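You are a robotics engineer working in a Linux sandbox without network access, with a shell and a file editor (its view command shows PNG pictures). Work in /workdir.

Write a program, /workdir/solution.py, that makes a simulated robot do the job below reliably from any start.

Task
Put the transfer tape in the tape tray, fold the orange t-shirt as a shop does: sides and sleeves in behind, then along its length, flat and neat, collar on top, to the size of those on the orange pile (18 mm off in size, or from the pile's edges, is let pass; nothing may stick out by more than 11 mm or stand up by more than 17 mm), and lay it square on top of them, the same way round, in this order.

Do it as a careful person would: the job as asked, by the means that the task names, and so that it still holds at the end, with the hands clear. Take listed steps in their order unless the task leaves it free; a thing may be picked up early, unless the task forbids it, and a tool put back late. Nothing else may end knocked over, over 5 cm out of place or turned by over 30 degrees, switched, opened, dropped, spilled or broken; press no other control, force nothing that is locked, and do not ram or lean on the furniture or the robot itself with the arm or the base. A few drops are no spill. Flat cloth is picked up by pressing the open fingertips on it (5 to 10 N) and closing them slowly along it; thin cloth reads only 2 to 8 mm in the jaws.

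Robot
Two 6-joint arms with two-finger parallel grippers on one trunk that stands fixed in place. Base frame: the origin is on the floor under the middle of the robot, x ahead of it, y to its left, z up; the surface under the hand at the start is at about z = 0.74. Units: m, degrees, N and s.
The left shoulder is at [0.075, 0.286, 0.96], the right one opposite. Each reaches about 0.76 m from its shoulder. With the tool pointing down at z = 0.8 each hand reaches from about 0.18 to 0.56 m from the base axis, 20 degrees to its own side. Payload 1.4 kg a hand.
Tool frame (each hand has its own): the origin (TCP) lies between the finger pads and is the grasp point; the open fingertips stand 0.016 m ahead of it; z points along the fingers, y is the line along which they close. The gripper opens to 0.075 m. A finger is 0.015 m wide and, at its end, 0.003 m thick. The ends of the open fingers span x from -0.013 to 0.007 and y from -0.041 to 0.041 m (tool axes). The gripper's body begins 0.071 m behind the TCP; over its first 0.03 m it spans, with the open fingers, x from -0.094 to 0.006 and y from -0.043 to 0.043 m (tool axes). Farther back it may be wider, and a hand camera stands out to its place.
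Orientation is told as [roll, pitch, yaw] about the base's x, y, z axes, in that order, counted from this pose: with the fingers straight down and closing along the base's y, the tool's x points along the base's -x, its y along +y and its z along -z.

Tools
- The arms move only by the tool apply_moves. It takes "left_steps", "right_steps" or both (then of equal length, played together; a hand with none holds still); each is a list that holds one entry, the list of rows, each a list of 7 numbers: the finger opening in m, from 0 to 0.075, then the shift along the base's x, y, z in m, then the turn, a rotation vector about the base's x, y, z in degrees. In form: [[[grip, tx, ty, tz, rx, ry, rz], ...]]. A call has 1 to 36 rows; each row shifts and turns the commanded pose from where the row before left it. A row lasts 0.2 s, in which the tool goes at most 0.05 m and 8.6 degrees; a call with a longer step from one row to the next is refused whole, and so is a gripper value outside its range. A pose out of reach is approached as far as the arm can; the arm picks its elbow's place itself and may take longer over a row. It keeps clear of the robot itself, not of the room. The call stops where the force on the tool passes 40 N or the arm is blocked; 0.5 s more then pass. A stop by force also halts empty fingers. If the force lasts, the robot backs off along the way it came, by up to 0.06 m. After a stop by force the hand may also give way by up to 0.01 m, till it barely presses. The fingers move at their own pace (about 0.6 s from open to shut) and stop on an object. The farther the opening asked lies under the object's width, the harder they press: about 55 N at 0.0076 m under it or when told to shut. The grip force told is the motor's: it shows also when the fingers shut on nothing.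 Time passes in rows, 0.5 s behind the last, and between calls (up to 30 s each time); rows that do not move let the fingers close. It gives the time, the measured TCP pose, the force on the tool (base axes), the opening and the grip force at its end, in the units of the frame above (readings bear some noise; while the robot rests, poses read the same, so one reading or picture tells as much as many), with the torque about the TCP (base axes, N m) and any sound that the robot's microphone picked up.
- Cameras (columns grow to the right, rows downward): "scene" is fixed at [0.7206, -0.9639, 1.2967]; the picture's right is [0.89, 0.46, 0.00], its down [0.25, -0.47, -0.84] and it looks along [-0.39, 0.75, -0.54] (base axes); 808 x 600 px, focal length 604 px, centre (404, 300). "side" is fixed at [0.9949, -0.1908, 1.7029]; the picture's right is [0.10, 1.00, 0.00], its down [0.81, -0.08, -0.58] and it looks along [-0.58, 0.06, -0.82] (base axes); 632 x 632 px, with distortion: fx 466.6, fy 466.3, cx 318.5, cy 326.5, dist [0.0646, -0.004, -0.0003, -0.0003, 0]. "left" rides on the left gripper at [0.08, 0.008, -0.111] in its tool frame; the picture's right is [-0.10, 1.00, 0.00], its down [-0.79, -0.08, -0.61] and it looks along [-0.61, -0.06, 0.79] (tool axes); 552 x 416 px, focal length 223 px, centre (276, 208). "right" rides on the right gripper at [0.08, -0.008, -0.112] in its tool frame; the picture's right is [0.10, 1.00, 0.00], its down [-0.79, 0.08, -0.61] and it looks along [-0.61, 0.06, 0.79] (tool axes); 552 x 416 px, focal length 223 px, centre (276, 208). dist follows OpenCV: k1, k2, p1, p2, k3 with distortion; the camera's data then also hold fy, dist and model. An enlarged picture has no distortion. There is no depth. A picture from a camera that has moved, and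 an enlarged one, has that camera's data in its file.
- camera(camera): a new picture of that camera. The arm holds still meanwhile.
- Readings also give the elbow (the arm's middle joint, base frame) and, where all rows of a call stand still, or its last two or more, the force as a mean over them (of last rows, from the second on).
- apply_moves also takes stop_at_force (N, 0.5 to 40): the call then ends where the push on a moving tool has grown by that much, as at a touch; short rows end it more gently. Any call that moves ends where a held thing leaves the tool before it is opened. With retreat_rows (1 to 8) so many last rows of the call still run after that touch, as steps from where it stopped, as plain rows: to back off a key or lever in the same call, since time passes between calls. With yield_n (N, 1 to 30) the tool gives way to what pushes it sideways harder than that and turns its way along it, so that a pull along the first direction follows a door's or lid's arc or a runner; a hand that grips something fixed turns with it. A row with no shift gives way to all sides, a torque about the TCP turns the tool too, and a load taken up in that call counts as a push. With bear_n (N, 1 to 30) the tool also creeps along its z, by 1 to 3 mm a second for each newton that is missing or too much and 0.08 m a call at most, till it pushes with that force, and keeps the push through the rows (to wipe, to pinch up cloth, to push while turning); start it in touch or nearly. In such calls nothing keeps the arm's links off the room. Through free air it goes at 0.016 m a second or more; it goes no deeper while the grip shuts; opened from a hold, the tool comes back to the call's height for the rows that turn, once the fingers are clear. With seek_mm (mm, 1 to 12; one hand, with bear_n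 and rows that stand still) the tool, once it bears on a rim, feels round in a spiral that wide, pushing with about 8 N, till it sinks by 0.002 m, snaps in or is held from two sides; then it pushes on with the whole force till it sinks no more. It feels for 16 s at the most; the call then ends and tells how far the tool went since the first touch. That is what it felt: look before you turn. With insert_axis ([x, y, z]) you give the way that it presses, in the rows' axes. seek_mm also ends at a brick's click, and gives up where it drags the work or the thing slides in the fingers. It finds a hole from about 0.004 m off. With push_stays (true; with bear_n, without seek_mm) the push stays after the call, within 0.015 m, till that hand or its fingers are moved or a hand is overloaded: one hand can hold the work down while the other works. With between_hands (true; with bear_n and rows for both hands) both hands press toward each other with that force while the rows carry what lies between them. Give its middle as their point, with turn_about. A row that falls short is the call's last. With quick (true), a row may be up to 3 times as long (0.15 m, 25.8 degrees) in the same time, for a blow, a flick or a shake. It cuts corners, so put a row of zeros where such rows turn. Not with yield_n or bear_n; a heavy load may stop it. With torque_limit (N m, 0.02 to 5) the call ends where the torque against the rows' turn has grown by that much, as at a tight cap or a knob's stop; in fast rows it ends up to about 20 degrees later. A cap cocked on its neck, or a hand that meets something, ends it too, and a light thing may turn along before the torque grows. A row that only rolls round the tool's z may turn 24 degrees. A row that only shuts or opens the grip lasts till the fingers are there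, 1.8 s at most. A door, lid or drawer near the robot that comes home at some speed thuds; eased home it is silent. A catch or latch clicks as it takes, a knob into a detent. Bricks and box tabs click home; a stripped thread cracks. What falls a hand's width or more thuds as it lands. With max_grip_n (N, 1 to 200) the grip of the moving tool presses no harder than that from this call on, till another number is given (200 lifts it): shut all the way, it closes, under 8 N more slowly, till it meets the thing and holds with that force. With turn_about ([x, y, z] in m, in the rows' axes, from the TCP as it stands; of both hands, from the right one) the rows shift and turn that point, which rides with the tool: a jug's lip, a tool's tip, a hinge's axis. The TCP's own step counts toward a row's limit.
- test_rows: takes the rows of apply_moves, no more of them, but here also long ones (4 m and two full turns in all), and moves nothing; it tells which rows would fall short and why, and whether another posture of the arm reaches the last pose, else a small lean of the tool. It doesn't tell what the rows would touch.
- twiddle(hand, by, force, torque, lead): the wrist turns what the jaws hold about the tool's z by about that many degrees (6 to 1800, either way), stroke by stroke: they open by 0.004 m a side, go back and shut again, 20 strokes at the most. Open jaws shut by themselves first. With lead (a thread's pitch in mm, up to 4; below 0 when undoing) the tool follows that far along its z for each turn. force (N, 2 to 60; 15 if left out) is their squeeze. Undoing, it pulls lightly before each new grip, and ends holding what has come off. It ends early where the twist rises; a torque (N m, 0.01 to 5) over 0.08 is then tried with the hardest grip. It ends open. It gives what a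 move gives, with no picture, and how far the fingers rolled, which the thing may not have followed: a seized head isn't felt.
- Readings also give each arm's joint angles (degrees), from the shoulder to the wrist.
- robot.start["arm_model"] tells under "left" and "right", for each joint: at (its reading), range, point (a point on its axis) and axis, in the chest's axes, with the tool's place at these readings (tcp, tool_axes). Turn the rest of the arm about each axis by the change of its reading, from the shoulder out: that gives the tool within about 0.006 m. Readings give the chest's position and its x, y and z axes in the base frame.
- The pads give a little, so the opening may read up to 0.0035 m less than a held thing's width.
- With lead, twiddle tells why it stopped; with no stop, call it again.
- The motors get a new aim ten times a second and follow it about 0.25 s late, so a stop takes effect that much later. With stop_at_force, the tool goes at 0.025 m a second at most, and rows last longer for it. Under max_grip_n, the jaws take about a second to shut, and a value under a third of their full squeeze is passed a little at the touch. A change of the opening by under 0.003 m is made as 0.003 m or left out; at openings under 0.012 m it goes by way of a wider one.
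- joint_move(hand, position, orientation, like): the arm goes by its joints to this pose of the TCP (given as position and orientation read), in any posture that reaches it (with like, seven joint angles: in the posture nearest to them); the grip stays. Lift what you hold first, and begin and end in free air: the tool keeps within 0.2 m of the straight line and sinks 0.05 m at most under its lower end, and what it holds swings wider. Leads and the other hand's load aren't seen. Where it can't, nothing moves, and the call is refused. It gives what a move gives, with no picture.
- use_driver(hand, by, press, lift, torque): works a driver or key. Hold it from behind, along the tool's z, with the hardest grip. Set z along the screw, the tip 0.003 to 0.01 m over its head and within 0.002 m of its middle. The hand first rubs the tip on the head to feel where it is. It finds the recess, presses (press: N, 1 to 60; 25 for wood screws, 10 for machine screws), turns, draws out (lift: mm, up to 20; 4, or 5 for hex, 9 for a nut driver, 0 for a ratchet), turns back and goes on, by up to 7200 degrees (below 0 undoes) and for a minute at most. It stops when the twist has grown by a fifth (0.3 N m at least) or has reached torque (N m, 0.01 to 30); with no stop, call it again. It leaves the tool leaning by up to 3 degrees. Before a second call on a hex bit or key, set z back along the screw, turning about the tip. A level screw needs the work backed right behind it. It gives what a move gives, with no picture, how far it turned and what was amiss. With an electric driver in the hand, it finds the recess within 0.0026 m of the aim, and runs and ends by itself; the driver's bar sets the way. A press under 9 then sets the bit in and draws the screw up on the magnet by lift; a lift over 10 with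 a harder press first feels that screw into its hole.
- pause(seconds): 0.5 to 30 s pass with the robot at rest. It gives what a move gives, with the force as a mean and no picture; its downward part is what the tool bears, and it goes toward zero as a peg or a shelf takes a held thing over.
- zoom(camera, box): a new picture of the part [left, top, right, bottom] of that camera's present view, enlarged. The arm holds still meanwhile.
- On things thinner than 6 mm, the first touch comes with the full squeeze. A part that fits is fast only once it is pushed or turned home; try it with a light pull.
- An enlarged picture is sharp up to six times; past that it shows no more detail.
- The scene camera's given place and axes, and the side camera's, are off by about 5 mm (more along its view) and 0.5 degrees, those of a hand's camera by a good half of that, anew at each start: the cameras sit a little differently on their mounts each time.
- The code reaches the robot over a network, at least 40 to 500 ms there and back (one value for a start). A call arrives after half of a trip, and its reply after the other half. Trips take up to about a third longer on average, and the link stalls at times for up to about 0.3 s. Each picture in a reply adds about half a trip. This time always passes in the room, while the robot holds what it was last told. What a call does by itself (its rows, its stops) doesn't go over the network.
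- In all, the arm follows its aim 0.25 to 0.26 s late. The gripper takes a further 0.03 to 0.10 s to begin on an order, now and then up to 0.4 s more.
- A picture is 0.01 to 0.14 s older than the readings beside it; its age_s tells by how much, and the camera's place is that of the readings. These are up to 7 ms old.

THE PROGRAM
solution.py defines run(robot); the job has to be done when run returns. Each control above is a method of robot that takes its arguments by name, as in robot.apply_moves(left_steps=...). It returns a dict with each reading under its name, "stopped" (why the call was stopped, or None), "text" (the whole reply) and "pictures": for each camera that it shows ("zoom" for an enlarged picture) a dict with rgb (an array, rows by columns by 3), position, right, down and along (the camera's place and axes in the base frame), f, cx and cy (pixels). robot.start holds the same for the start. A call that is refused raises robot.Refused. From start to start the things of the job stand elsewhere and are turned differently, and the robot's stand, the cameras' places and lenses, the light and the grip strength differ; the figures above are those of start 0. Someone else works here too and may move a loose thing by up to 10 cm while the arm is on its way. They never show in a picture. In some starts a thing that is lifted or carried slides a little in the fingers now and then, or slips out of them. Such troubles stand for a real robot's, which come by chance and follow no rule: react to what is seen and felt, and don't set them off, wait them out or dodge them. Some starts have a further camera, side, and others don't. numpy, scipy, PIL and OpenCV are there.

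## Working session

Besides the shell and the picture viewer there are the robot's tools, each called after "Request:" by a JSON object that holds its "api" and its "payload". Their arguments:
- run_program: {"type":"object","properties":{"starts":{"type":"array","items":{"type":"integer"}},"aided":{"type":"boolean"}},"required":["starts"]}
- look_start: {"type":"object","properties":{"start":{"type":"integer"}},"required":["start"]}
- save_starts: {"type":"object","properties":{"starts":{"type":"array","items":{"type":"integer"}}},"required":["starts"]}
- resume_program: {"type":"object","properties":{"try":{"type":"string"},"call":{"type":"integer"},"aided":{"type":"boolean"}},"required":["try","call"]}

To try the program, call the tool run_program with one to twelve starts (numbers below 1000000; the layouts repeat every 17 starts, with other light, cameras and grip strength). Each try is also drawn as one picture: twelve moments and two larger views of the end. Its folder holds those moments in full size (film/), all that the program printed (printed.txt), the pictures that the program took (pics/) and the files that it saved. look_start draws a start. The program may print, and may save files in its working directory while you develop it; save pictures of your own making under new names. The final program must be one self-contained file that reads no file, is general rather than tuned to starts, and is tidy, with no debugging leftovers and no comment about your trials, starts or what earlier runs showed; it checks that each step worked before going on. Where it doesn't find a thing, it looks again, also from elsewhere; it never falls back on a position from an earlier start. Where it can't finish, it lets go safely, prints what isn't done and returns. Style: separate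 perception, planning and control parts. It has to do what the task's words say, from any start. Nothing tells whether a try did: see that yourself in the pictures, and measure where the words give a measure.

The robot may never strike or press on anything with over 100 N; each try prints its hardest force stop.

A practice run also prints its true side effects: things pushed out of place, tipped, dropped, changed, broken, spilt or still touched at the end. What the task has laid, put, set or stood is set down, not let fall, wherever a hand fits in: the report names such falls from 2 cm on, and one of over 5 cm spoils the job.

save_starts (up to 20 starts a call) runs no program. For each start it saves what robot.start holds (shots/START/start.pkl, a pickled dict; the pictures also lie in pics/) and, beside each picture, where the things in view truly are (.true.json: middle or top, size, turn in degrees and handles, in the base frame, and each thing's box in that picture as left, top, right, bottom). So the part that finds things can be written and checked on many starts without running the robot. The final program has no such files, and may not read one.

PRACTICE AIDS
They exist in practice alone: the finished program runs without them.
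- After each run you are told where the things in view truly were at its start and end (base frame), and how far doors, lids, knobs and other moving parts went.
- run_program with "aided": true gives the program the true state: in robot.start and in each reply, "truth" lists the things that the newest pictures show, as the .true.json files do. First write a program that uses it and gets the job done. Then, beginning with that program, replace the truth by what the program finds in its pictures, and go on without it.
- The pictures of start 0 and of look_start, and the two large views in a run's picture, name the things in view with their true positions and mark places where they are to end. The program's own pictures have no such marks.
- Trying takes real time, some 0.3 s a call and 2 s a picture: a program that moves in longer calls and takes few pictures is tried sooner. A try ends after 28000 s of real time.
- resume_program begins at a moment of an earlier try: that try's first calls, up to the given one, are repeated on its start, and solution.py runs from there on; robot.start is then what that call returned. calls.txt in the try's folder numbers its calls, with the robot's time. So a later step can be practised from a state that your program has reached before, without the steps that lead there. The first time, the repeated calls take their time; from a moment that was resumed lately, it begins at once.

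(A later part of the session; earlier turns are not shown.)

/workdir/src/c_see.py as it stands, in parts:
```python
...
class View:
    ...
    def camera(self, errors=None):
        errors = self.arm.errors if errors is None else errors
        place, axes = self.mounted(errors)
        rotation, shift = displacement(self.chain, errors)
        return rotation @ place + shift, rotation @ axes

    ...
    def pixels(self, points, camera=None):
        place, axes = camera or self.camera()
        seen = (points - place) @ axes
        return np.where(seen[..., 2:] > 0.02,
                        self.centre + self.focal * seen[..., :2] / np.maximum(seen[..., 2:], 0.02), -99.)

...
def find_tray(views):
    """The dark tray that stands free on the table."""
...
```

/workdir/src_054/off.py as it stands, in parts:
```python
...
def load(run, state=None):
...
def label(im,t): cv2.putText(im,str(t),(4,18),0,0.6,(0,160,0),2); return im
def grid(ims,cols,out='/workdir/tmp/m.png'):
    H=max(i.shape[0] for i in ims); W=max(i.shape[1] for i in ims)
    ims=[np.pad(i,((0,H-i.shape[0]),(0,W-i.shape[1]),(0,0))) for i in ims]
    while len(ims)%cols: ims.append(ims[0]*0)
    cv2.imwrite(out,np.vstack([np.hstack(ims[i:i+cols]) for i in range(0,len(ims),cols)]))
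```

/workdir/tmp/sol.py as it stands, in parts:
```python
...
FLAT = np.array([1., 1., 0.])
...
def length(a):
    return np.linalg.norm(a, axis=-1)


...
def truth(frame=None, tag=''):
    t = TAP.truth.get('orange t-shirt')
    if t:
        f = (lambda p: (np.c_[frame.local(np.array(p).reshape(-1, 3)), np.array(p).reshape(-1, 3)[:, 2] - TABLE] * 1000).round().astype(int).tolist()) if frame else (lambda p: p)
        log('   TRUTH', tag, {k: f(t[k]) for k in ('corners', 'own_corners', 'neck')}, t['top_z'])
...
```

```bash
cd /workdir/src; cat f_job.py z_dev.py
```

```text
# ---------------------------------------------------------------- the job

ATTEMPTS = 4
# Looks at the flat shirt: the spot on it, distance, twist of the tool and slant.
SURVEY_LOOKS = (((0.42, 0.13), 0.24, 80, (15, 0)), ((0.40, 0.10), 0.32, 0, (15, 0)),
                ((0.19, 0.20), 0.2, -30, (20, 15)), ((0.12, 0.21), 0.24, -90, (0, 0)),
                ((0.03, 0.09), 0.22, 20, (0, 0)), ((0.13, 0.2), 0.22, 80, (0, -10)),
                ((0.2, 0.08), 0.36, 45, (0, 0)))
# Looks at the shirt on its way: twist of the tool, slant and distance.
CLOTH_LOOKS = ((60, (5, 0), 0.32), (-20, (0, 0), 0.34), (100, (20, 10), 0.32), (-70, (0, -10), 0.36),
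               (20, (25, -10), 0.38))
# Looks at a folded shirt: twist of the tool and slant.
PACKET_LOOKS = ((-70, (0, -20)), (0, (0, 0)), (70, (0, 20)))


class Job:
    def __init__(self, robot):
        self.hands = Hands(robot)
        self.planner = self.hands.planner
        self.shirt = self.tape = self.hub = self.packet = None

    def look_at(self, targets, distance, twist=0., slant=(0., 0.), floor=0.83):
        """Pictures of one point for each hand given, taken together."""
        divide = (targets['left'][1] + targets['right'][1]) / 2 if len(targets) == 2 else None
        poses = {hand: self.planner.view_pose(hand, at_height(target, TABLE), distance, twist, slant, divide, floor)
                 for hand, target in targets.items()}
        self.hands.travel(poses, WIDE_OPEN)
        return self.hands.look(targets)

    def look_over_table(self, x=0.42, twist=0.):
        return [view for y in (0.45, 0.14)
                for view in self.look_at({hand: (x, SIDE[hand] * y) for hand in HANDS}, 0.42, twist)]

    def search(self, name, find, views=()):
        """Looks for a thing in the views at hand, then all over the table."""
        found = find(views) if views else None
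        for x, twist in ((0.42, 0), (0.55, 60), (0.3, -60)):
            if found is None:
                found = find(self.look_over_table(x, twist))
        if found is None:
            raise Trouble(f'the {name} is not to be seen')
        return found

    def survey(self):
        """Finds the shirt, by it the errors of both arms, and then the other things."""
        for attempt in range(ATTEMPTS):
            views = self.look_over_table(0.42 + 0.03 * attempt, 20 * attempt)
            shirt = match_shape(cloth_map(views, CLOTH), SHIRT, range(-180, 180, 4))[0]
            for (u, v), distance, twist, slant in SURVEY_LOOKS:
                spots = sorted([shirt.at(u, v), shirt.at(u, -v)], key=lambda spot: -spot[1])
                views += self.look_at(dict(zip(HANDS, spots)), distance, twist, slant, 0.81)
            self.shirt, misfits = calibrate({'left': views[::2], 'right': views[1::2]}, shirt)
            log('shirt', self.shirt.origin, self.shirt.heading, np.round(misfits, 1), [a.errors.round(1).tolist() for a in self.hands.arms.values()])  # DEV
            if len(misfits) >= len(views) - 3 and np.percentile(misfits, 80) < 2:
                break
        else:
            raise Trouble('the shirt is not seen lying flat')
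        self.planner.tray = self.search('tray', find_tray, views)
        self.tape = self.search('tape', find_tape, views)
        self.measure_pile(views)

    def look_round(self, target, find):
        """Looks at a folded shirt from three sides, and from farther off if it isn't found."""
        for attempt in range(ATTEMPTS):
            views = [self.look_at({'right': target}, 0.34 + 0.03 * attempt, twist + 10 * attempt, slant, 0.87)[0]
                     for twist, slant in PACKET_LOOKS]
            try:
                return find(views)
            except Trouble:
                log('   not found:', __import__('sys').exc_info()[1])  # DEV
                if attempt == ATTEMPTS - 1:
                    raise

    def measure_pile(self, views):
        near = self.search('pile', lambda views: find_other_cloth(views, self.shirt), views)
        self.planner.pile, self.hub = self.look_round(near, lambda views: find_pile(views, near))
        log('pile', self.planner.pile.frame.origin, self.planner.pile.frame.heading, np.round(self.planner.pile[1:4], 4))  # DEV

    def check_pile(self):
        """Measures the pile anew if its print is no longer where it was."""
        views = self.look_at({'right': self.hub}, 0.34, floor=0.87)
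        with suppress(Trouble):
            log('   hub moved', find_hub(views, self.hub, self.hub[2:]) - self.hub)  # DEV
            if length(find_hub(views, self.hub, self.hub[2:]) - self.hub) < 0.012:
                return
        self.planner.pile, self.hub = self.look_round(self.hub, lambda views: find_pile(views, self.hub))

    # ---- the tape

    def put_tape_away(self):
        """Brings the roll to the tray, by way of the table's middle if no one hand reaches both."""
        nudged = np.zeros(3)
        for _ in range(3 * ATTEMPTS):
            owner = 'left' if self.planner.tray.frame.origin[1] > 0 else 'right'
            views = self.look_at({owner: self.planner.tray.frame.origin}, 0.27)
            tray = self.planner.tray = self.search('tray', find_tray, views)
            if outside(self.tape.centre, tray) < 0:
                self.tape = self.search('tape', find_tape, views)
            log('tape', self.tape, 'tray', tray.frame.origin, 'beyond %.3f' % outside(self.tape.centre, tray), TAP.truth.get('transfer tape', {}).get('centre'))  # DEV
            # A roll that has stayed in its place under a nudge lies flat.
            if self.planner.upset(self.tape) and length(self.tape.centre - nudged) > 0.008:
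                nudged, views = self.tape.centre, self.nudge_tape()
            elif outside(self.tape.centre, tray) < -0.02:
                return
            else:
                views = self.move_tape(owner)
            self.tape = self.search('tape', find_tape, views)
        raise Trouble('the tape does not get into the tray')

    def nudge_tape(self):
        paths = self.planner.nudge(self.tape)
        self.hands.rest([hand for hand in HANDS if hand not in paths])
        self.hands.stroke(paths)
        views = self.look_at(dict.fromkeys(paths, self.tape.centre), 0.24)
        self.hands.rest(paths)
        return views

    def move_tape(self, owner):
        """Takes the roll to the tray, or else to where the hand on the tray's side reaches it."""
        tray, hand = self.planner.tray, owner
        grips = self.planner.roll_grips(hand, [self.tape.centre, tray.frame.origin + 0.003 * UP])
        if not grips:
            tray, hand = None, next(hand for hand in HANDS if hand != owner)
            grips = self.planner.roll_grips(hand, [self.tape.centre, HANDOVER])
        if not grips:
            raise Trouble('the tape is out of reach')
        self.hands.rest([other for other in HANDS if other != hand])
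        views = self.carry_tape(hand, *grips, tray)
        self.hands.rest([hand] if hand != owner else [])
        return views

    def carry_tape(self, hand, grip, goal, tray):
        """One try at moving the roll; gives pictures of where the try ended."""
        hands = self.hands
        hands.hover({hand: grip}, WIDE_OPEN)
        views = hands.look([hand])
        seen = find_tape(views)
        log('   grip', hand, grip[0], grip[1][:, 2], 'seen', seen)  # DEV
        if seen is None or length(seen.centre - self.tape.centre) > 0.022:
            return views
        grip = grip[0] + seen.centre - self.tape.centre, grip[1]
        hands.settle({hand: raised(grip, 0.025)})
        hands.settle({hand: grip})
        hands.grip([hand], 0, max_grip_n=15)
        taken = hands.pose(hand)
        log('   taken', taken[0], hands.gap(hand))  # DEV
        goal = raised(goal, taken[0][2] - grip[0][2])
        if hands.ferry(hand, taken, goal) and tray and not tray_is_under(hands.look([hand])[0], tray):
            log('   tray gone')  # DEV
            hands.ferry(hand, goal, taken)
            goal = taken
        hands.set_down(hand, goal)
        return self.look_at({hand: hands.pose(hand)[0]}, 0.24)

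    # ---- looking at the shirt

    @property
    def width(self):
        return self.planner.pile.width - 0.002

    def see_cloth(self, shape, spots, measure=lambda *seen: None):
        """Looks at the shirt, more and more, till its known outline is found and can be measured."""
        views, expected = [], self.shirt
        for twist, slant, distance in CLOTH_LOOKS:
            views += self.look_at({hand: self.shirt.at(*spot) for hand, spot in spots.items()}, distance, twist, slant)
            if len(views) >= 2 * len(spots):
                frame, agreement = match_shape(cloth_map(views, CLOTH, self.planner.pile), shape,
                                               expected.heading + np.arange(-30, 31, 3))
                log('   seen', frame.origin, frame.heading, agreement)  # DEV
                if agreement > 0.6:
                    with suppress(Trouble):
                        outline = outline_of(views, CLOTH + 0.002, self.planner.pile)
                        self.shirt = fit_shape(outline, frame, shape)
                        return Cloth(self.shirt, shape, measure(self.shirt, outline, self.width / 2))
        raise Trouble('the shirt does not lie as it should')

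    def see_flat(self):
        return self.see_cloth(SHIRT, {'left': (0.36, 0), 'right': (0.12, 0)})

    def see_open_side(self):
        return self.see_cloth(folded_outline(left=self.width / 2), {'left': (0.36, -0.01), 'right': (0.12, -0.03)},
                              measure_open_side)

    def see_strip(self):
        """The shirt with both sides in; its frame then lies midway between the folds."""
        half = self.width / 2
        strip = self.see_cloth(folded_outline(half, half), {'left': (0.32, 0), 'right': (0.05, 0)}, measure_strip)
        self.shirt, width, shoulders = strip.marks
        log('strip', self.shirt.origin, self.shirt.heading, 'width %.4f' % width, shoulders)  # DEV
        truth(self.shirt)  # DEV
        return Cloth(self.shirt, strip.shape, (width, shoulders))

    def see_packet(self):
        self.hands.rest(['left'])
        self.packet = self.look_round(self.shirt.origin, lambda views: find_packet(views, self.shirt))
        log('packet', self.packet.frame.origin, self.packet.frame.heading, 'turned', self.packet.frame.heading - self.shirt.heading, np.round(self.packet[1:4], 4))  # DEV
        truth(self.packet.frame)  # DEV
        self.shirt = self.packet.frame
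        return self.packet

    def see_on_pile(self):
        pile = self.planner.pile
        return self.look_round(pile.frame.origin, lambda views: find_on_pile(views, self.packet, pile))

    # ---- handling the shirt

    def handle(self, see, act, cloth=None):
        """Acts on the shirt as it was seen; after a mishap, lets go, looks again and tries anew."""
        for attempt in range(ATTEMPTS):
            try:
                return act(see() if attempt or not cloth else cloth, attempt)
            except Mishap as mishap:
                log('   MISHAP', mishap)  # DEV
                print(f'A try failed: {mishap}.')
                self.hands.let_go()
                if attempt == ATTEMPTS - 1:
                    raise

    def approach(self, cloth, paths, opening, attempt):
        """Brings the hands over the paths' beginning; on a first try, checks that the shirt still lies there."""
        log('   plan %.2f' % self.planner.last[0], self.planner.last[1])  # DEV
        self.hands.hover(step_of(paths, 0), opening)
        if not attempt and not lies_at(self.hands.look(paths), cloth.frame, cloth.shape, self.planner.pile):
            raise Mishap('the shirt was moved')

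    def take(self, cloth, paths, opening, thickness, attempt):
        self.approach(cloth, paths, opening + DEEPER * attempt, attempt)
        self.hands.pinch(step_of(paths, 0), thickness * 0.9 ** attempt)

    def slide_into_place(self, see, plan, cloth=None):
        """Slides the shirt till it is seen where the plan wants it; gives that last sight of it."""
        def slide(cloth, attempt):
            paths, goal = plan(cloth)
            self.approach(cloth, paths, 0.07, attempt)
            self.hands.slide(paths)
            return goal

        for _ in range(ATTEMPTS):
            self.shirt = goal = self.handle(see, slide, cloth)
            cloth = see()
            middle = cloth.shape.mean(0)
            log('slid to', goal.at(*middle), goal.heading, 'off', cloth.frame.at(*middle) - goal.at(*middle), cloth.frame.heading - goal.heading)  # DEV
            if (abs(wrap(cloth.frame.heading - goal.heading)) < 12
                    and length(cloth.frame.at(*middle) - goal.at(*middle)) < 0.035):
                return cloth
        raise Trouble('the shirt does not slide into place')

    def flip(self, shirt, attempt):
        paths, laid = self.planner.flip(shirt.frame, self.width / 2)
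        self.take(shirt, paths, 0.034, THICK_PINCH, attempt)
        self.hands.carry(step_of(paths, slice(6)), 0.18)
        self.hands.carry(step_of(paths, slice(5, None)), 0.14)
        self.hands.release(HANDS)
        self.shirt = laid

    def fold_side(self, shirt, attempt):
        fold, hem_corner, cuff = shirt.marks
        log('flipped', self.shirt.origin, self.shirt.heading, 'near', self.shirt.local(fold.origin), fold.heading, 'hem', self.shirt.local(hem_corner), 'sleeve', self.shirt.local(cuff.origin))  # DEV
        paths = self.planner.side_fold(fold, hem_corner, cuff, self.width, DEEPER * attempt)
        self.take(shirt, paths, 0.03, THIN_PINCH, attempt)
        self.hands.carry(paths, 0.12)
        self.hands.stroke_out(step_of(paths, -1), 0.035 * fold.across, 0.04 * fold.across + 0.02 * fold.along)
        self.shirt = Frame(fold.at(0, -self.width / 2), fold.heading)

    def fold_collar(self, strip, attempt):
        width, shoulders = strip.marks
        grips = {hand: point + [0.02 + DEEPER * attempt, 0] for hand, point in shoulders.items()}
        paths = self.planner.collar_lift(strip.frame, grips)
        self.take(strip, paths, 0.03, 0.0021, attempt)
        self.hands.carry(paths, 0.14)
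        hem = find_hem(outline_of(self.hands.look(HANDS), CLOTH + 0.004, self.planner.pile), strip.frame, width)
        log('   hem', strip.frame.local(hem.origin), hem.heading - strip.frame.heading, grips)  # DEV
        paths = self.planner.collar_lay(hem, grips, DEEPER * attempt)
        log('   lay', self.planner.last)  # DEV
        self.hands.carry({hand: [self.hands.pose(hand)] + path[:-1] for hand, path in paths.items()}, 0.12)
        self.hands.stroke_out(step_of(paths, -1), 0.08 * hem.along, 0.08 * hem.along)
        self.shirt = Frame(hem.at(-HALF_LENGTH / 2), hem.heading)

    def drag(self, packet, attempt):
        """Tows the folded shirt onto the pile; midway, the left hand's camera tells how to steer it."""
        self.check_pile()
        hands, deeper = self.hands, DEEPER * attempt
        paths, corner = self.planner.drag(packet, deeper)
        hands.swing({'left': self.planner.watch_pose(packet, corner)}, WIDE_OPEN)
        self.take(packet, paths, 0.05, THICK_PINCH, attempt)
        hands.carry(step_of(paths, slice(6)), 0.09)
        hands.tow('right', paths['right'][6:MIDWAY + 1])
        drag_log(self, MIDWAY, paths['right'][MIDWAY])  # DEV
        with suppress(Trouble):
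            drift = find_drift(hands.look(['left']), corner, self.planner.pile)
            log('HEM %.1f' % (1000 * drift), 'mid %.1f' % (corner.heading - 45 - self.planner.pile.frame.heading))  # DEV
            paths = self.planner.drag(packet, deeper, drift)[0]
        hands.tow('right', paths['right'][MIDWAY + 1:])
        hands.settle(step_of(paths, -1))
        hands.release(['right'], 0.03)
        hands.rest(['left'])

    def tug(self, paths, inward):
        """Pinches a corner from outside, with the inner finger all but at rest, and pulls it."""
        log('   plan %.2f' % self.planner.last[0], self.planner.last[1])  # DEV
        self.hands.hover(step_of(paths, 0), 0.04)
        self.hands.pinch(step_of(paths, 0), THIN_PINCH, 0.016 * inward)
        self.hands.carry(paths, 0.05)
        self.hands.settle(step_of(paths, -1))
        self.hands.release(['right'], 0.03)

    # ---- the steps

    def fold_first_side(self):
        """Turns the shirt across, lifts it by the line of one fold and lays it face down with that side on its back."""
        shirt = self.slide_into_place(self.see_flat, self.planner.spin, Cloth(self.shirt, SHIRT, None))
        self.handle(self.see_flat, self.flip, shirt)

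    def fold_second_side(self):
        self.handle(self.see_open_side, self.fold_side)

    def fold_in_half(self):
        """Lifts the strip by its shoulders and lays them on the hem, so that the collar comes on top."""
        self.handle(self.see_strip, self.fold_collar, self.slide_into_place(self.see_strip, self.planner.strip_slide))

    def lay_on_pile(self):
        self.handle(self.see_packet, self.drag, self.slide_into_place(self.see_packet, self.planner.packet_slide))

    def square_on_pile(self):
        """Tugs at the shirt's corners till it lies square; the more tugs it took, the more is let pass."""
        misses = np.zeros(4)
        for tolerance in np.linspace(0.013, 0.016, 5):
            packet, corners = self.see_on_pile()
            deviation = self.planner.deviation(packet)
            log('on pile', np.r_[1000 * self.planner.berth(packet).local(packet.frame.origin), wrap(packet.frame.heading - self.planner.pile.frame.heading), 1000 * deviation].round(1)); on_pile(self)  # DEV
            plan = deviation > tolerance and tolerance < 0.016 and self.planner.tug(packet, corners, misses)
            if not plan:
                break
            paths, inward, corner = plan
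            try:
                self.tug(paths, inward)
            except Mishap as mishap:
                log('   MISHAP', mishap)  # DEV
                print(f'A tug failed: {mishap}.')
                self.hands.let_go()
                misses[corner] += 1
        if deviation > 0.018:
            raise Trouble(f'the shirt lies {1000 * deviation:.0f} mm off the pile')


# ---------------------------------------------------------------- dev
import os, re, pickle, time
np.set_printoptions(precision=4, suppress=True, linewidth=220)
def log(*a):
    with open('log.txt', 'a') as f: print(*a, file=f)
def which(): return int(re.search(r'start(\d+)', os.getcwd()).group(1))
class Tap:
    def __init__(s, robot, calls=0):
        s.robot = robot; s.start = dict(robot.start); s.Refused = robot.Refused; s.calls = calls; s.truth = {}; s.t0 = time.time(); s.t = 0; s.note(s.start); s.pics = dict(s.start.get('pictures') or {}); s.n = 0
    def note(s, r):
        for t in r.get('truth') or []:
            if 'centre' in t and not (t['name'].startswith('folded') and t['centre'][2] < 0.76): s.truth[t['name']] = t
        s.t = r.get('t', s.t)
    def __getattr__(s, name):
        def call(**kw):
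            r = getattr(s.robot, name)(**kw); s.calls += 1; s.note(r)
            if name == 'apply_moves':
                extra = [l for l in r['text'].split('\n') if not l.startswith(('t:', 'left_', 'right_', 'chest', 'left joints allow', 'right joints allow', 'stops so', 'hardest', 'truth'))]
                if extra: log('   NOTE', s.calls, extra)
                if r['stopped']: log('   STOPPED', s.calls, r['stopped'])
            return r
        return call
TAP = None; SEEN = []
_picture = Hands.picture
def picture(s, hand):
    p = _picture(s, hand)
    SEEN.append((TAP.calls, hand, {**p, 'rgb': cv2.imencode('.png', p['rgb'])[1]}, s.reading(hand), s.gap(hand), dict(TAP.truth), s.arms[hand].errors))
    return p
Hands.picture = picture
def say(job, tag, hands=HANDS):
    h = job.hands
    log('%-9s #%d t=%.0f rt=%.0f' % (tag, TAP.calls, TAP.t, time.time() - TAP.t0), *['| %s %s F%s gap %.1f' % (k[0], h.pose(k)[0], h.reply[k + '_force'], 1000 * h.gap(k)) for k in hands])
def snap(tag, X, size=0.45, cams=('side',)):
    for c in cams:
        if c not in TAP.pics:
            try: TAP.pics[c] = TAP.camera(camera=c)['pictures'][c]
            except TAP.Refused: c = 'scene'; TAP.pics[c] = TAP.pics.get(c) or TAP.camera(camera=c)['pictures'][c]
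        p = TAP.pics[c]; d = np.asarray(X) - p['position']; z = d @ p['along']
        u = p['f'] * (d @ p['right']) / z + p['cx']; v = p['f'] * (d @ p['down']) / z + p['cy']; s = p['f'] * size / z / 2; H, W = p['rgb'].shape[:2]
        box = [int(max(0, u - s * 1.33)), int(max(0, v - s)), int(min(W, u + s * 1.33)), int(min(H, v + s))]
        if box[2] - box[0] < 10 or box[3] - box[1] < 10: continue
        TAP.n += 1; cv2.imwrite('z%02d_%s_%s.jpg' % (TAP.n, tag, c), TAP.zoom(camera=c, box=box)['pictures']['zoom']['rgb'][:, :, ::-1])
def truth(frame=None, tag=''):
    t = TAP.truth.get('orange t-shirt')
    if t:
        f = (lambda p: (np.c_[frame.local(np.array(p).reshape(-1, 3)), np.array(p).reshape(-1, 3)[:, 2] - TABLE] * 1000).round().astype(int).tolist()) if frame else (lambda p: p)
        log('   TRUTH', tag, {k: f(t[k]) for k in ('corners', 'own_corners', 'neck')}, t['top_z'])
def on_pile(job):
    t = TAP.truth.get('folded orange t-shirt'); s = TAP.truth.get('orange t-shirt')
    snap('pile', job.planner.pile.frame.origin + 0.04 * UP, 0.3, ('scene',))
    if t and s:
        T = Frame(t['centre'], t['yaw'] + 90); c = T.local(np.array(s['corners'])); c = c[np.argsort(heading_of(c - c.mean(0)))]; r = lambda p: (1000 * p).round().astype(int).tolist()
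        log('   ONPILE mid', r(c.mean(0)), '%.1f' % np.mean((heading_of(c - c.mean(0)) % 90) - 45), 'ADCB', r(c), 'neck', r(T.local(np.array(s['neck']))), s['top_z'], 'pile seen', r(T.local(job.planner.pile.frame.origin)), '%.1f' % (job.planner.pile.frame.heading - T.heading))
def flat(o):
    if isinstance(o, Frame): return ('Frame', o.origin, o.heading)
    if isinstance(o, Box): return ('Box', [flat(x) for x in o])
    return o
def unflat(o):
    if isinstance(o, tuple) and isinstance(o[0], str): return Frame(*o[1:]) if o[0] == 'Frame' else Box(*map(unflat, o[1]))
    return o
def checkpoint(job, tag):
    log('== CHECKPOINT', tag, 'call', TAP.calls, 't=%.0f rt=%.0f' % (TAP.t, time.time() - TAP.t0))
    pickle.dump(dict(calls=TAP.calls, start={k: v for k, v in TAP.start.items() if k in ('arm_model', 'chest position', 'chest axes')}, reply={k: v for k, v in job.hands.reply.items() if k != 'pictures'}, opening=job.hands.opening,
                     errors={h: a.errors for h, a in job.hands.arms.items()}, boxes=[flat(job.planner.pile), flat(job.planner.tray)], state={k: flat(v) for k, v in vars(job).items() if k not in ('hands', 'planner')}), open('state_%s.pkl' % tag, 'wb'))
def begin(robot, resume=None):
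    global TAP
    st = pickle.load(open(resume, 'rb')) if resume else None
    TAP = Tap(robot, st['calls'] if st else 0)
    if st: TAP.start.update({**st['reply'], **st['start']})
    job = Job(TAP)
    if st:
        job.hands.opening = st['opening']
        for h in HANDS: job.hands.arms[h].errors = st['errors'][h]
        job.planner.pile, job.planner.tray = map(unflat, st['boxes'])
        for k, v in st['state'].items(): setattr(job, k, unflat(v))
    return job
def run(robot):
    import traceback
    try: main(robot)
    except Exception: log(traceback.format_exc())
    finally: pickle.dump(SEEN, open('seen.pkl', 'wb'))
def side_view(job, hand, target, tag, azimuth=None, base_z=TABLE):
    hands, P = job.hands, job.planner; opts = []
    for x, y, off, lean in product(np.arange(0.3, 0.62, 0.04), np.arange(-0.6, 0.4, 0.05), (-36, 36), (35, 45)):
        tip = np.array([x, y, 0.785]); d = length((target - tip) * FLAT); yaw = heading_of(target - tip) + off
        if 0.25 < d < 0.65 and outside(tip, P.pile) > 0.08: opts.append((tip, tool(yaw, lean, yaw), d))
    f = P.worst_faults(hand, np.array([o[0] for o in opts]), np.array([o[1] for o in opts]))
    cost = 100 * f + np.array([o[2] + (0 if azimuth is None else abs((heading_of(target - o[0]) - azimuth + 90) % 180 - 90) / 30) for o in opts])
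    tip, axes, _ = opts[cost.argmin()]
    hands.travel({hand: (tip, axes)}, 0.002); v = hands.look([hand])[0]; c, A = v.camera()
    look = unit((target - c) * FLAT); right = np.cross(look, UP)
    G = np.dstack(np.meshgrid(np.arange(-0.18, 0.18, 0.0005), np.arange(0.09, -0.02, -0.0005)))
    pts = at_height(target, base_z) + G[..., :1] * right + G[..., 1:] * UP
    px = v.pixels(pts).reshape(-1, 2); lo, hi = np.maximum(px.min(0) - 2, 0), np.minimum(px.max(0) + 2, [552, 416])
    z = TAP.zoom(camera=hand, box=[int(lo[0]), int(lo[1]), int(hi[0]), int(hi[1])])['pictures']['zoom']
    zv = View(z, hands.arms[hand], hands.reading(hand), 0.075)
    R = zv.given_axes @ v.given_axes.T; rot, sh = displacement(v.chain, v.arm.errors)
    Az = rot @ v.given_axes @ turn(v.arm.errors[15:18]) @ v.given_axes.T @ zv.given_axes
    im = sample(z['rgb'][:, :, ::-1].copy(), zv.pixels(pts, (c, Az)))
    for h in (0, 21, 38): im[180 - 2 * h, ::6] = (0, 255, 0)
    t = TAP.truth.get('orange t-shirt')
    cv2.putText(im, '%d %s az %.0f camz %.0f top %.0f' % (which(), tag, heading_of(look), 1000 * (c[2] - base_z), 1000 * (t['top_z'] - base_z) if t else 0), (4, 16), 0, 0.5, (0, 200, 0), 1)
    TAP.n += 1; cv2.imwrite('s%02d_%s.jpg' % (TAP.n, tag), im)
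def drag_log(job, step, pose):
    F = job.planner.pile.frame; r = lambda p: (1000 * p).round(1).tolist(); c = None
    if step % 2:
        TAP.camera(camera='scene'); s = TAP.truth.get('orange t-shirt')
        if s: c = np.array(s['corners']); c = np.c_[F.local(c), c[:, 2] - TABLE]; c = r(c[np.argsort(heading_of(c[:, :2] - c[:, :2].mean(0)))])
    log('   DRAG', [step, r(F.local(pose[0])), r(F.local(job.hands.pose('right')[0])), round(1000 * (job.hands.pose('right')[0] - pose[0])[2], 1), c, job.hands.gap('right')])
def turn_between(first, second):
    return Rotation.from_matrix(second @ first.T).as_rotvec(degrees=True)
```

```bash
cd /workdir; ls | head -50; ls -d runs/* 2>/dev/null | tail -5; ls tries 2>/dev/null | tail -8; cat tmp/f1.py; cat tmp/sum.sh
```

```text
__pycache__
dev
pics
runs
shots
solution.py
src
src_027
src_028
src_031
src_043
src_044
src_054
start0
tmp
runs/055_start419
runs/056_start391
runs/056_start395
runs/056_start399
runs/056_start411
import sys,glob,json,cv2,numpy as np
sys.path.insert(0,'/workdir/src')
from off import grid,label
ims=[]
for d in sorted(sum([glob.glob(f'/workdir/runs/{r}_start*') for r in sys.argv[1:]],[])):
    f=sorted(glob.glob(d+'/pics/*_right.png'))[-2]; im=cv2.imread(f); b,g,r=[im[...,i].astype(float) for i in range(3)]
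    m=((r-g)/(r+g+8)>0.22).astype(np.uint8); m[260:]=0
    n,lab,st,c=cv2.connectedComponentsWithStats(m); k=1+st[1:,4].argmax(); x,y,w,h=st[k,:4]; s=max(w,h)*0.56
    M=np.array([[1,0,-(x+w/2-s)],[0,1,-(y+h/2-s)]])*(400/(2*s))
    ims.append(label(cv2.warpAffine(im,M,(400,400),flags=cv2.INTER_CUBIC),d.split('start')[-1]))
grid(ims,4)
for d in runs/$1_start*; do echo "=== ${d##*start} $(head -1 $d/log.txt | grep -oE "'(${2:-xx})': [0-9.]+" | tr -d "' " | tr '\n' ' ')"; grep -E "^HEM|^strip|^packet|ONPILE|on pile \[|MISHAP|tug at|Trouble:|Error|unsettled|NOTE|STOPPED" $d/log.txt | sed -E 's/^strip.*width ([0-9.]+).*/S\1/; s/^packet.*turned (-?[0-9]+\.[0-9]).*\[([0-9. ]+) 0.765.*/P[\2]t\1/; s/ +/ /g; s/^ ONPILE (.*) pile seen.*/\n   \1\n/; s/NOTE ([0-9]+) ..(left|right) hand out of reach[^(]*\(row [0-9]+: (.{28}).*/N\1 \2 \3/; s/ tug at ([0-9]) \[[^]]*\] by/tug\1/' | cut -c1-170 | tr '\n' '|' | sed 's/||/\n/g; s/|$/\n/'; done
```

```bash
cd /workdir; for d in runs/056_start*; do echo "=== $d"; grep -E "DROP|AFTER|TROUBLE|stroked|^tape|SKIP" $d/log.txt | sed -E 's/Roll\(centre=array\(//; s/axis=array//; s/ +/ /g' | cut -c1-200; done | head -150
```

```text
=== runs/056_start391
tape [ 0.5972, -0.5404, 0.74 ]), ([0.7348, 0.6783, 0. ]), on_edge=False) tray [0.502 0.3 0.742] beyond 0.777 [0.602, -0.542, 0.75]
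tape [ 0.6284, -0.6002, 0.74 ]), ([0.4028, 0.9153, 0. ]), on_edge=False) tray [0.502 0.298 0.742] beyond 0.835 [0.629, -0.595, 0.75]
tape [0.4253, 0.0045, 0.74 ]), ([-0.7661, 0.6427, 0. ]), on_edge=False) tray [0.502 0.298 0.742] beyond 0.228 [0.422, -0.002, 0.754]
tape [0.498, 0.298, 0.74 ]), ([0.1046, 0.9945, 0. ]), on_edge=False) tray [0.502 0.302 0.742] beyond -0.054 [0.495, 0.296, 0.754]
DROP 0 side 31 off -0 [0.624, 0.351, 0.75] [0.5, 0.3, 0.754]
tape [0.6247, 0.3501, 0.74 ]), ([-0.1103, 0.9939, 0. ]), on_edge=False) tray [0.502 0.3 0.742] beyond 0.065 [0.624, 0.351, 0.75]
tape [0.5089, 0.3015, 0.74 ]), ([0.0177, 0.9998, 0. ]), on_edge=False) tray [0.502 0.3 0.742] beyond -0.051 [0.505, 0.3, 0.754]
AFTER 0 [0.505, 0.3, 0.754] [0.5, 0.3, 0.754] -90.0
DROP 1 side 21 off 8 [0.623, 0.323, 0.75] [0.5, 0.3, 0.754]
tape [0.623 , 0.3231, 0.74 ]), ([0.2945, 0.9557, 0. ]), on_edge=False) tray [0.502 0.302 0.742] beyond 0.063 [0.623, 0.323, 0.75]
tape [0.509 , 0.3047, 0.74 ]), ([0.1692, 0.9856, 0. ]), on_edge=False) tray [0.502 0.302 0.742] beyond -0.051 [0.505, 0.302, 0.754]
AFTER 1 [0.505, 0.302, 0.754] [0.5, 0.3, 0.754] -90.0
DROP 2 side 276 off -2 [0.508, 0.261, 0.766] [0.5, 0.3, 0.754]
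TROUBLE the tray is not to be seen
AFTER 2 [0.508, 0.261, 0.766] [0.5, 0.3, 0.754] -90.0
SKIP -0.025399621725082366
DROP 3 side 178 off 3 [0.488, 0.274, 0.754] [0.473, 0.304, 0.754]
tape [0.4911, 0.2735, 0.74 ]), ([0.0854, 0.9963, 0. ]), on_edge=False) tray [0.4755 0.3039 0.742 ] beyond -0.038 [0.488, 0.274, 0.754]
AFTER 3 [0.488, 0.274, 0.754] [0.473, 0.304, 0.754] -94.0
SKIP -0.0381793245895849
DROP 4 side 119 off 14 [0.433, 0.388, 0.754] [0.453, 0.42, 0.754]
TROUBLE the tray is not to be seen
AFTER 4 [0.433, 0.388, 0.754] [0.453, 0.42, 0.754] -166.0
SKIP 0.015815654201083357
DROP 5 side 297 off -13 [0.502, 0.246, 0.75] [0.453, 0.42, 0.754]
tape [0.5051, 0.2465, 0.74 ]), ([0.2216, 0.9751, 0. ]), on_edge=False) tray [0.4547 0.4232 0.742 ] beyond 0.126 [0.502, 0.246, 0.75]
tape [0.4561, 0.4247, 0.74 ]), ([-0.2118, 0.9773, 0. ]), on_edge=False) tray [0.4556 0.4214 0.742 ] beyond -0.054 [0.453, 0.422, 0.754]
AFTER 5 [0.453, 0.422, 0.754] [0.453, 0.42, 0.754] -166.0
DROP 6 side 298 off -12 [0.49, 0.406, 0.769] [0.453, 0.42, 0.754]
tape [0.5018, 0.4094, 0.74 ]), ([0.1767, 0.9843, 0. ]), on_edge=True) tray [0.4559 0.4205 0.742 ] beyond -0.026 [0.49, 0.406, 0.769]
 stroked [-1.4 -0.9 -1.9] (np.float64(0.0043021612014804145), array([0., 1., 0.]))
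tape [0.4969, 0.436 , 0.74 ]), ([-0.244 , 0.9698, 0. ]), on_edge=True) tray [0.4549 0.4222 0.742 ] beyond -0.023 [0.487, 0.431, 0.769]
 stroked [-1.2 1.3 0. ] (np.float64(6.539462420102393), array([2., 5., 0.]))
TROUBLE the tray is not to be seen
AFTER 6 [0.492, 0.406, 0.754] [0.453, 0.419, 0.754] -167.0
SKIP -0.0311923793360177
DROP 7 side 71 off 14 [0.475, 0.493, 0.765] [0.435, 0.504, 0.766]
TROUBLE the tray is not to be seen
AFTER 7 [0.475, 0.493, 0.765] [0.435, 0.504, 0.766] -155.0
=== runs/056_start395
tape [ 0.501 , -0.2853, 0.74 ]), ([-0.306, 0.952, 0. ]), on_edge=False) tray [0.552 0.35 0.742] beyond 0.569 [0.505, -0.285, 0.75]
tape [0.431 , 0.0044, 0.74 ]), ([-0.7157, 0.6984, 0. ]), on_edge=False) tray [0.552 0.35 0.742] beyond 0.287 [0.427, -0.003, 0.754]
tape [0.5478, 0.3509, 0.74 ]), ([-0.0904, 0.9959, 0. ]), on_edge=False) tray [0.554 0.35 0.742] beyond -0.052 [0.543, 0.35, 0.754]
DROP 0 side 100 off 14 [0.548, 0.445, 0.765] [0.55, 0.35, 0.754]
tape [0.5626, 0.4492, 0.74 ]), ([-0.832 , 0.5547, 0. ]), on_edge=True) tray [0.55 0.356 0.742] beyond 0.021 [0.548, 0.445, 0.765]
 stroked [-2.1 -0.9 -6.2] (np.float64(6.605147701153003), array([1., 5., 0.]))
tape [0.5245, 0.4572, 0.74 ]), ([-0.9612, 0.2759, 0. ]), on_edge=True) tray [0.552 0.35 0.742] beyond 0.041 [0.526, 0.456, 0.765]
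 stroked [ 0.7 -3. -2.1] (np.float64(6.739051353981617), array([2., 5., 0.]))
tape [0.4961, 0.4684, 0.74 ]), ([0.1202, 0.9927, 0. ]), on_edge=False) tray [0.552 0.35 0.742] beyond 0.052 [0.493, 0.467, 0.75]
tape [0.5536, 0.3517, 0.74 ]), ([-0.0054, 1. , 0. ]), on_edge=False) tray [0.552 0.35 0.742] beyond -0.054 [0.549, 0.35, 0.754]
AFTER 0 [0.549, 0.35, 0.754] [0.55, 0.35, 0.754] -90.0
DROP 1 side -2 off 11 [0.642, 0.343, 0.75] [0.55, 0.35, 0.754]
tape [0.6421, 0.3407, 0.74 ]), ([0.269 , 0.9631, 0. ]), on_edge=False) tray [0.556 0.35 0.742] beyond 0.026 [0.642, 0.343, 0.75]
 stroked [-1.4 -0.6 -1.8] (np.float64(1.052553126339728), array([0., 3., 0.]))
tape [0.6414, 0.3408, 0.74 ]), ([0.3226, 0.9465, 0. ]), on_edge=False) tray [0.556 0.35 0.742] beyond 0.025 [0.642, 0.343, 0.75]
tape [0.5588, 0.3505, 0.74 ]), ([0.0055, 1. , 0. ]), on_edge=False) tray [0.55 0.35 0.742] beyond -0.045 [0.557, 0.351, 0.754]
AFTER 1 [0.557, 0.351, 0.754] [0.55, 0.35, 0.754] -90.0
DROP 2 side 123 off -14 [0.517, 0.401, 0.778] [0.55, 0.35, 0.754]
tape [0.5331, 0.4119, 0.74 ]), ([-0.1071, 0.9942, 0. ]), on_edge=False) tray [0.552 0.35 0.742] beyond -0.004 [0.517, 0.401, 0.778]
 stroked [ 0.1 -0.2 0.4] (np.float64(6.609696898951023), array([2., 5., 0.]))
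TROUBLE the tray is not to be seen
AFTER 2 [0.524, 0.377, 0.754] [0.55, 0.35, 0.754] -90.0
SKIP -0.03455678939819337
DROP 3 side 169 off 3 [0.524, 0.365, 0.754] [0.548, 0.334, 0.754]
TROUBLE the tray is not to be seen
AFTER 3 [0.524, 0.365, 0.754] [0.548, 0.334, 0.754] -91.0
SKIP -0.029136581420898446
DROP 4 side -18 off 2 [0.524, 0.348, 0.754] [0.55, 0.313, 0.754]
TROUBLE the tray is not to be seen
AFTER 4 [0.524, 0.348, 0.754] [0.55, 0.313, 0.754] -91.0
SKIP -0.036067349910736096
DROP 5 side 279 off 14 [0.56, 0.268, 0.754] [0.582, 0.23, 0.754]
TROUBLE the tray is not to be seen
AFTER 5 [0.56, 0.268, 0.754] [0.582, 0.23, 0.754] -94.0
SKIP 0.017780963182449372
DROP 6 side 272 off 9 [0.583, 0.281, 0.754] [0.592, 0.3, 0.754]
tape [0.5805, 0.2839, 0.74 ]), ([-0.9355, 0.3533, 0. ]), on_edge=False) tray [0.592 0.304 0.742] beyond -0.036 [0.583, 0.281, 0.754]
AFTER 6 [0.583, 0.281, 0.754] [0.592, 0.3, 0.754] -2.0
SKIP -0.03591996073722836
DROP 7 side 269 off 4 [0.71, 0.216, 0.765] [0.592, 0.3, 0.754]
tape [0.7176, 0.2133, 0.74 ]), ([0.0418, 0.9991, 0. ]), on_edge=True) tray [0.59 0.3 0.742] beyond 0.069 [0.71, 0.216, 0.765]
 stroked [-2.8 2.3 -6.7] (np.float64(4.478402846340046), array([0., 4., 1.]))
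tape [0.7044, 0.1917, 0.74 ]), ([0.2861, 0.9582, 0. ]), on_edge=False) tray [0.59 0.3 0.742] beyond 0.071 [0.709, 0.188, 0.75]
tape [0.5991, 0.2996, 0.74 ]), ([0.3455, 0.9384, 0. ]), on_edge=False) tray [0.59 0.3 0.742] beyond -0.056 [0.599, 0.301, 0.754]
AFTER 7 [0.599, 0.301, 0.754] [0.592, 0.3, 0.754] -2.0
=== runs/056_start399
tape [ 0.535 , -0.3625, 0.74 ]), ([0.9956, 0.0932, 0. ]), on_edge=False) tray [0.548 0.502 0.742] beyond 0.799 [0.534, -0.359, 0.75]
tape [0.421 , 0.0051, 0.74 ]), ([0.6977, 0.7164, 0. ]), on_edge=False) tray [0.552 0.502 0.742] beyond 0.437 [0.418, 0.0, 0.754]
tape [0.5451, 0.4977, 0.74 ]), ([-0.5495, 0.8355, 0. ]), on_edge=False) tray [0.548 0.502 0.742] beyond -0.053 [0.548, 0.496, 0.754]
DROP 0 side 285 off 1 [0.557, 0.467, 0.769] [0.55, 0.5, 0.754]
tape [0.5754, 0.4653, 0.74 ]), ([-0.2587, 0.966 , 0. ]), on_edge=True) tray [0.552 0.502 0.742] beyond -0.029 [0.557, 0.467, 0.769]
 stroked [ 0.5 -0.3 1.2] (np.float64(6.4160878672985255), array([1., 5., 0.]))
tape [0.5517, 0.4816, 0.74 ]), ([-0.314 , 0.9494, 0. ]), on_edge=True) tray [0.544 0.514 0.742] beyond -0.034 [0.554, 0.478, 0.769]
 stroked [ 2.1 -2.1 -1.6] (np.float64(6.521598471497192), array([2., 5., 0.]))
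tape [0.5429, 0.5122, 0.74 ]), ([-0.3003, 0.9538, 0. ]), on_edge=True) tray [0.544 0.514 0.742] beyond -0.055 [0.545, 0.506, 0.769]
 stroked [-1.8 -2.9 -4. ] (np.float64(6.5227346083669975), array([2., 5., 1.]))
tape [0.5302, 0.5391, 0.74 ]), ([0.8153, 0.579 , 0. ]), on_edge=False) tray [0.544 0.514 0.742] beyond -0.041 [0.534, 0.535, 0.754]
AFTER 0 [0.534, 0.535, 0.754] [0.546, 0.512, 0.754] -89.0
SKIP -0.04086581230163577
DROP 1 side 179 off 17 [0.414, 0.512, 0.75] [0.545, 0.512, 0.754]
tape [0.4143, 0.5161, 0.74 ]), ([0.9296, 0.3685, 0. ]), on_edge=False) tray [0.544 0.514 0.742] beyond 0.074 [0.414, 0.512, 0.75]
tape [0.5391, 0.5163, 0.74 ]), ([-0.5712, 0.8208, 0. ]), on_edge=False) tray [0.544 0.514 0.742] beyond -0.051 [0.543, 0.513, 0.754]
AFTER 1 [0.543, 0.513, 0.754] [0.545, 0.512, 0.754] -89.0
DROP 2 side 243 off -1 [0.513, 0.45, 0.778] [0.545, 0.512, 0.754]
tape [0.5058, 0.4482, 0.74 ]), ([-0.7936, 0.6084, 0. ]), on_edge=False) tray [0.544 0.514 0.742] beyond -0.000 [0.513, 0.45, 0.778]
 stroked [-1.6 -1.4 -1.9] (np.float64(0.0), array([0., 0., 0.]))
TROUBLE the tray is not to be seen
AFTER 2 [0.524, 0.481, 0.754] [0.545, 0.512, 0.754] -89.0
SKIP -0.03708758592605588
DROP 3 side 273 off -6 [0.552, 0.479, 0.754] [0.547, 0.511, 0.754]
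TROUBLE the tray is not to be seen
AFTER 3 [0.552, 0.479, 0.754] [0.547, 0.511, 0.754] -89.0
SKIP -0.031657930612564056
DROP 4 side -18 off 5 [0.64, 0.503, 0.75] [0.547, 0.511, 0.754]
tape [0.6418, 0.5012, 0.74 ]), ([0.0149, 0.9999, 0. ]), on_edge=False) tray [0.544 0.514 0.742] beyond 0.042 [0.64, 0.503, 0.75]
tape [0.5366, 0.5139, 0.74 ]), ([0.8373, 0.5467, 0. ]), on_edge=False) tray [0.544 0.514 0.742] beyond -0.049 [0.541, 0.511, 0.754]
AFTER 4 [0.541, 0.511, 0.754] [0.547, 0.511, 0.754] -89.0
DROP 5 side 94 off -19 [0.535, 0.532, 0.769] [0.547, 0.511, 0.754]
tape [0.5309, 0.5373, 0.74 ]), ([0.998, 0.063, 0. ]), on_edge=True) tray [0.544 0.512 0.742] beyond -0.043 [0.535, 0.532, 0.769]
 stroked [-2.2 -1. -0.6] (np.float64(0.002853630706484145), array([1., 2., 0.]))
tape [0.5648, 0.5404, 0.74 ]), ([-0.9871, 0.1603, 0. ]), on_edge=True) tray [0.544 0.514 0.742] beyond -0.035 [0.564, 0.532, 0.769]
 stroked [ 3.8 -2.4 -5.5] (np.float64(5.572718685654898), array([2., 4., 1.]))
tape [0.5019, 0.536 , 0.74 ]), ([0.9997, 0.023 , 0. ]), on_edge=True) tray [0.4911 0.5066 0.742 ] beyond -0.040 [0.51, 0.529, 0.769]
 stroked [-0.2 -5.4 -7.1] (np.float64(6.402934009639427), array([2., 5., 1.]))
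tape [0.481, 0.535, 0.74 ]), ([-0.3346, 0.9424, 0. ]), on_edge=False) tray [0.4961 0.5076 0.742 ] beyond -0.038 [0.479, 0.528, 0.754]
AFTER 5 [0.479, 0.528, 0.754] [0.495, 0.505, 0.754] -78.0
SKIP -0.03804098551072345
DROP 6 side 203 off -16 [0.466, 0.487, 0.766] [0.495, 0.505, 0.754]
TROUBLE the tray is not to be seen
AFTER 6 [0.466, 0.487, 0.766] [0.495, 0.505, 0.754] -78.0
SKIP -0.03206331105684718
DROP 7 side 241 off 10 [0.427, 0.401, 0.765] [0.495, 0.505, 0.754]
tape [0.4338, 0.4032, 0.74 ]), ([0.6529, 0.7575, 0. ]), on_edge=True) tray [0.4937 0.5054 0.742 ] beyond 0.030 [0.427, 0.401, 0.765]
 stroked [-1.4 0.3 -4.3] (np.float64(0.0), array([0., 0., 0.]))
tape [0.4087, 0.3816, 0.74 ]), ([0.9849, 0.1731, 0. ]), on_edge=False) tray [0.4952 0.5062 0.742 ] beyond 0.062 [0.409, 0.38, 0.75]
tape [0.4938, 0.5052, 0.74 ]), ([0.94 , 0.3412, 0. ]), on_edge=False) tray [0.4932 0.5042 0.742 ] beyond -0.057 [0.494, 0.503, 0.754]
AFTER 7 [0.494, 0.503, 0.754] [0.493, 0.503, 0.754] -79.0
=== runs/056_start411
tape [ 0.5254, -0.4202, 0.74 ]), ([0.5485, 0.8361, 0. ]), on_edge=False) tray [0.502 0.452 0.742] beyond 0.804 [0.529, -0.421, 0.75]
tape [ 0.5241, -0.4963, 0.74 ]), ([0.5054, 0.8629, 0. ]), on_edge=False) tray [0.502 0.454 0.742] beyond 0.884 [0.523, -0.495, 0.75]
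tape [0.4286, 0.0067, 0.74 ]), ([-0.7083, 0.7059, 0. ]), on_edge=False) tray [0.502 0.454 0.742] beyond 0.382 [0.425, 0.001, 0.754]
tape [0.4992, 0.4527, 0.74 ]), ([-0.2255, 0.9742, 0. ]), on_edge=False) tray [0.502 0.452 0.742] beyond -0.055 [0.494, 0.449, 0.754]
DROP 0 side 28 off 18 [0.62, 0.496, 0.75] [0.5, 0.45, 0.754]
tape [0.62 , 0.4946, 0.74 ]), ([0.005, 1. , 0. ]), on_edge=False) tray [0.504 0.454 0.742] beyond 0.056 [0.62, 0.496, 0.75]
tape [0.5102, 0.4555, 0.74 ]), ([-0.2181, 0.9759, 0. ]), on_edge=False) tray [0.502 0.452 0.742] beyond -0.050 [0.505, 0.452, 0.754]
AFTER 0 [0.505, 0.452, 0.754] [0.5, 0.45, 0.754] -90.0
DROP 1 side 18 off 14 [0.621, 0.473, 0.75] [0.5, 0.45, 0.754]
tape [0.6202, 0.4707, 0.74 ]), ([-0.0818, 0.9966, 0. ]), on_edge=False) tray [0.504 0.454 0.742] beyond 0.056 [0.621, 0.473, 0.75]
tape [0.5118, 0.4557, 0.74 ]), ([-0.2167, 0.9762, 0. ]), on_edge=False) tray [0.502 0.452 0.742] beyond -0.048 [0.506, 0.452, 0.754]
```

```bash
cd /workdir; cat src/off.py; cat runs/055_start411/printed.txt | head -30; ls runs/055_start411 runs/056_start411 | head -40
```

```text
import sys, glob; sys.path.insert(0,'/workdir/tmp'); sys.path.insert(0,'/workdir/dev')
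from sol import *
import sol
sol.log=print
from mont import mont
def load(run, state=None):
    seen=pickle.load(open(f'/workdir/runs/{run}/seen.pkl','rb'))
    arms={h:Arm(np.array([0.06,0.3*SIDE[h],0.96])) for h in HANDS}; views=[]
    for call,h,pic,reading,gap,tr,*e in seen:
        if e: arms[h].errors=e[0]
        pic['rgb']=cv2.imdecode(pic['rgb'],1); v=View(pic,arms[h],reading,gap); v.rgb=pic['rgb']; v.hand=h; v.call=call; v.truth=tr; views.append(v)
    if state:
        st=pickle.load(open(state if '/' in state else f'/workdir/runs/{run}/state_{state}.pkl','rb'))
        for h in HANDS: arms[h].errors=st['errors'][h]
    return arms,views
def true_shirt(t):
    c=np.array(t['own_corners']); n=np.array(t['neck']); hem=c[np.argsort(-length(c-n))[:2]].mean(0)
    return Frame(n,heading_of(hem-n))
def overlay(v,polys=(),z=CLOTH,edges=True):
    im=v.rgb[:,:,::-1].copy()
    if edges:
        for p in v.edge: cv2.circle(im,tuple(int(x) for x in p),1,(255,0,0),-1)
    for P in polys:
        P=np.vstack([np.linspace(a,b,20) for a,b in zip(P,np.roll(P,-1,0))]); px=v.pixels(P)
        for a,b in zip(px,px[1:]):
            if a[0]!=-99 and b[0]!=-99: cv2.line(im,tuple(int(x*4-2) for x in a),tuple(int(x*4-2) for x in b),(0,255,0),1,cv2.LINE_AA,2)
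    return im
def ortho(views,frame,box,z=0.75,cell=0.0009):
    """best-view mosaic, u to the right, v up"""
    G=np.dstack(np.meshgrid(np.arange(box[0],box[1],cell),np.arange(box[3],box[2],-cell))); P=frame.world(G); P[...,2]=z
    out=np.zeros(P.shape,np.uint8); best=np.full(P.shape[:2],9.)
    for v in views:
        px=v.pixels(P); im=sample(v.rgb[:,:,::-1].copy(),px); c=v.camera()[0]
        bad=cv2.dilate((sample(v.dark.astype(np.float32),px,1.)>0.5).astype(np.uint8)&(px[...,1]>165),np.ones((9,9)))>0
        bad|=(px.min(-1)<2)|(px[...,0]>550)|(px[...,1]>414)
        d=length(P-c)**2/(c[2]-z)+bad*3
        m=d<best; out[m]=im[m]; best[m]=d[m]
    return out
def state(run,tag):
    st=pickle.load(open(f'/workdir/runs/{run}/state_{tag}.pkl','rb')); st['state']={k:unflat(v) for k,v in st['state'].items()}; st['pile']=unflat(st['boxes'][0]); return st
def label(im,t): cv2.putText(im,str(t),(4,18),0,0.6,(0,160,0),2); return im
def grid(ims,cols,out='/workdir/tmp/m.png'):
    H=max(i.shape[0] for i in ims); W=max(i.shape[1] for i in ims)
    ims=[np.pad(i,((0,H-i.shape[0]),(0,W-i.shape[1]),(0,0))) for i in ims]
    while len(ims)%cols: ims.append(ims[0]*0)
    cv2.imwrite(out,np.vstack([np.hstack(ims[i:i+cols]) for i in range(0,len(ims),cols)]))
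Done: find the things.
Done: put the tape in its tray.
Done: fold the first side in.
Done: fold the second side in.
Done: fold the shirt along its length.
Done: lay it on the pile.
Done: square it on the pile.
runs/055_start411:
calls.txt
film
film.png
pics
printed.txt
solution.py

runs/056_start411:
calls.txt
film
film.png
log.txt
pics
printed.txt
seen.pkl
solution.py
```

```bash
cd /workdir; cat > tmp/t1.py <<'EOF'
import sys; sys.path.insert(0,'/workdir/src')
from off import *
sol.log=lambda *a:None
ims=[]
for run in ('056_start391','056_start395','056_start399','056_start411'):
    arms,views=load(run)
    for v in views:
        t=v.truth.get('tape tray'); r=v.truth.get('transfer tape')
        if not t or not r or v.hand!='left': continue
        c=v.camera()[0]
        if length((c-t['centre'])*FLAT)<0.1 and c[2]<1.05 and length((np.array(r['centre'])-t['centre'])*FLAT)<0.11 and v.gap>0.07:
            f=find_tray([v]); px=v.pixels(np.array([t['centre']]))[0]
            if f is None or r['centre'][2]>0.76:
                M=np.array([[1,0,-(px[0]-100)],[0,1,-(px[1]-100)]],float)*1.25
                ims.append(label(cv2.warpAffine(v.rgb[:,:,::-1],M,(250,250),flags=cv2.INTER_CUBIC),'%s %d %s %.0f'%(run[-3:],v.call,'ok' if f else 'NO',1000*r['centre'][2])))
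print(len(ims)); grid(ims[::max(1,len(ims)//30)][:30],6)
EOF
python3 tmp/t1.py
```

```text
50
```

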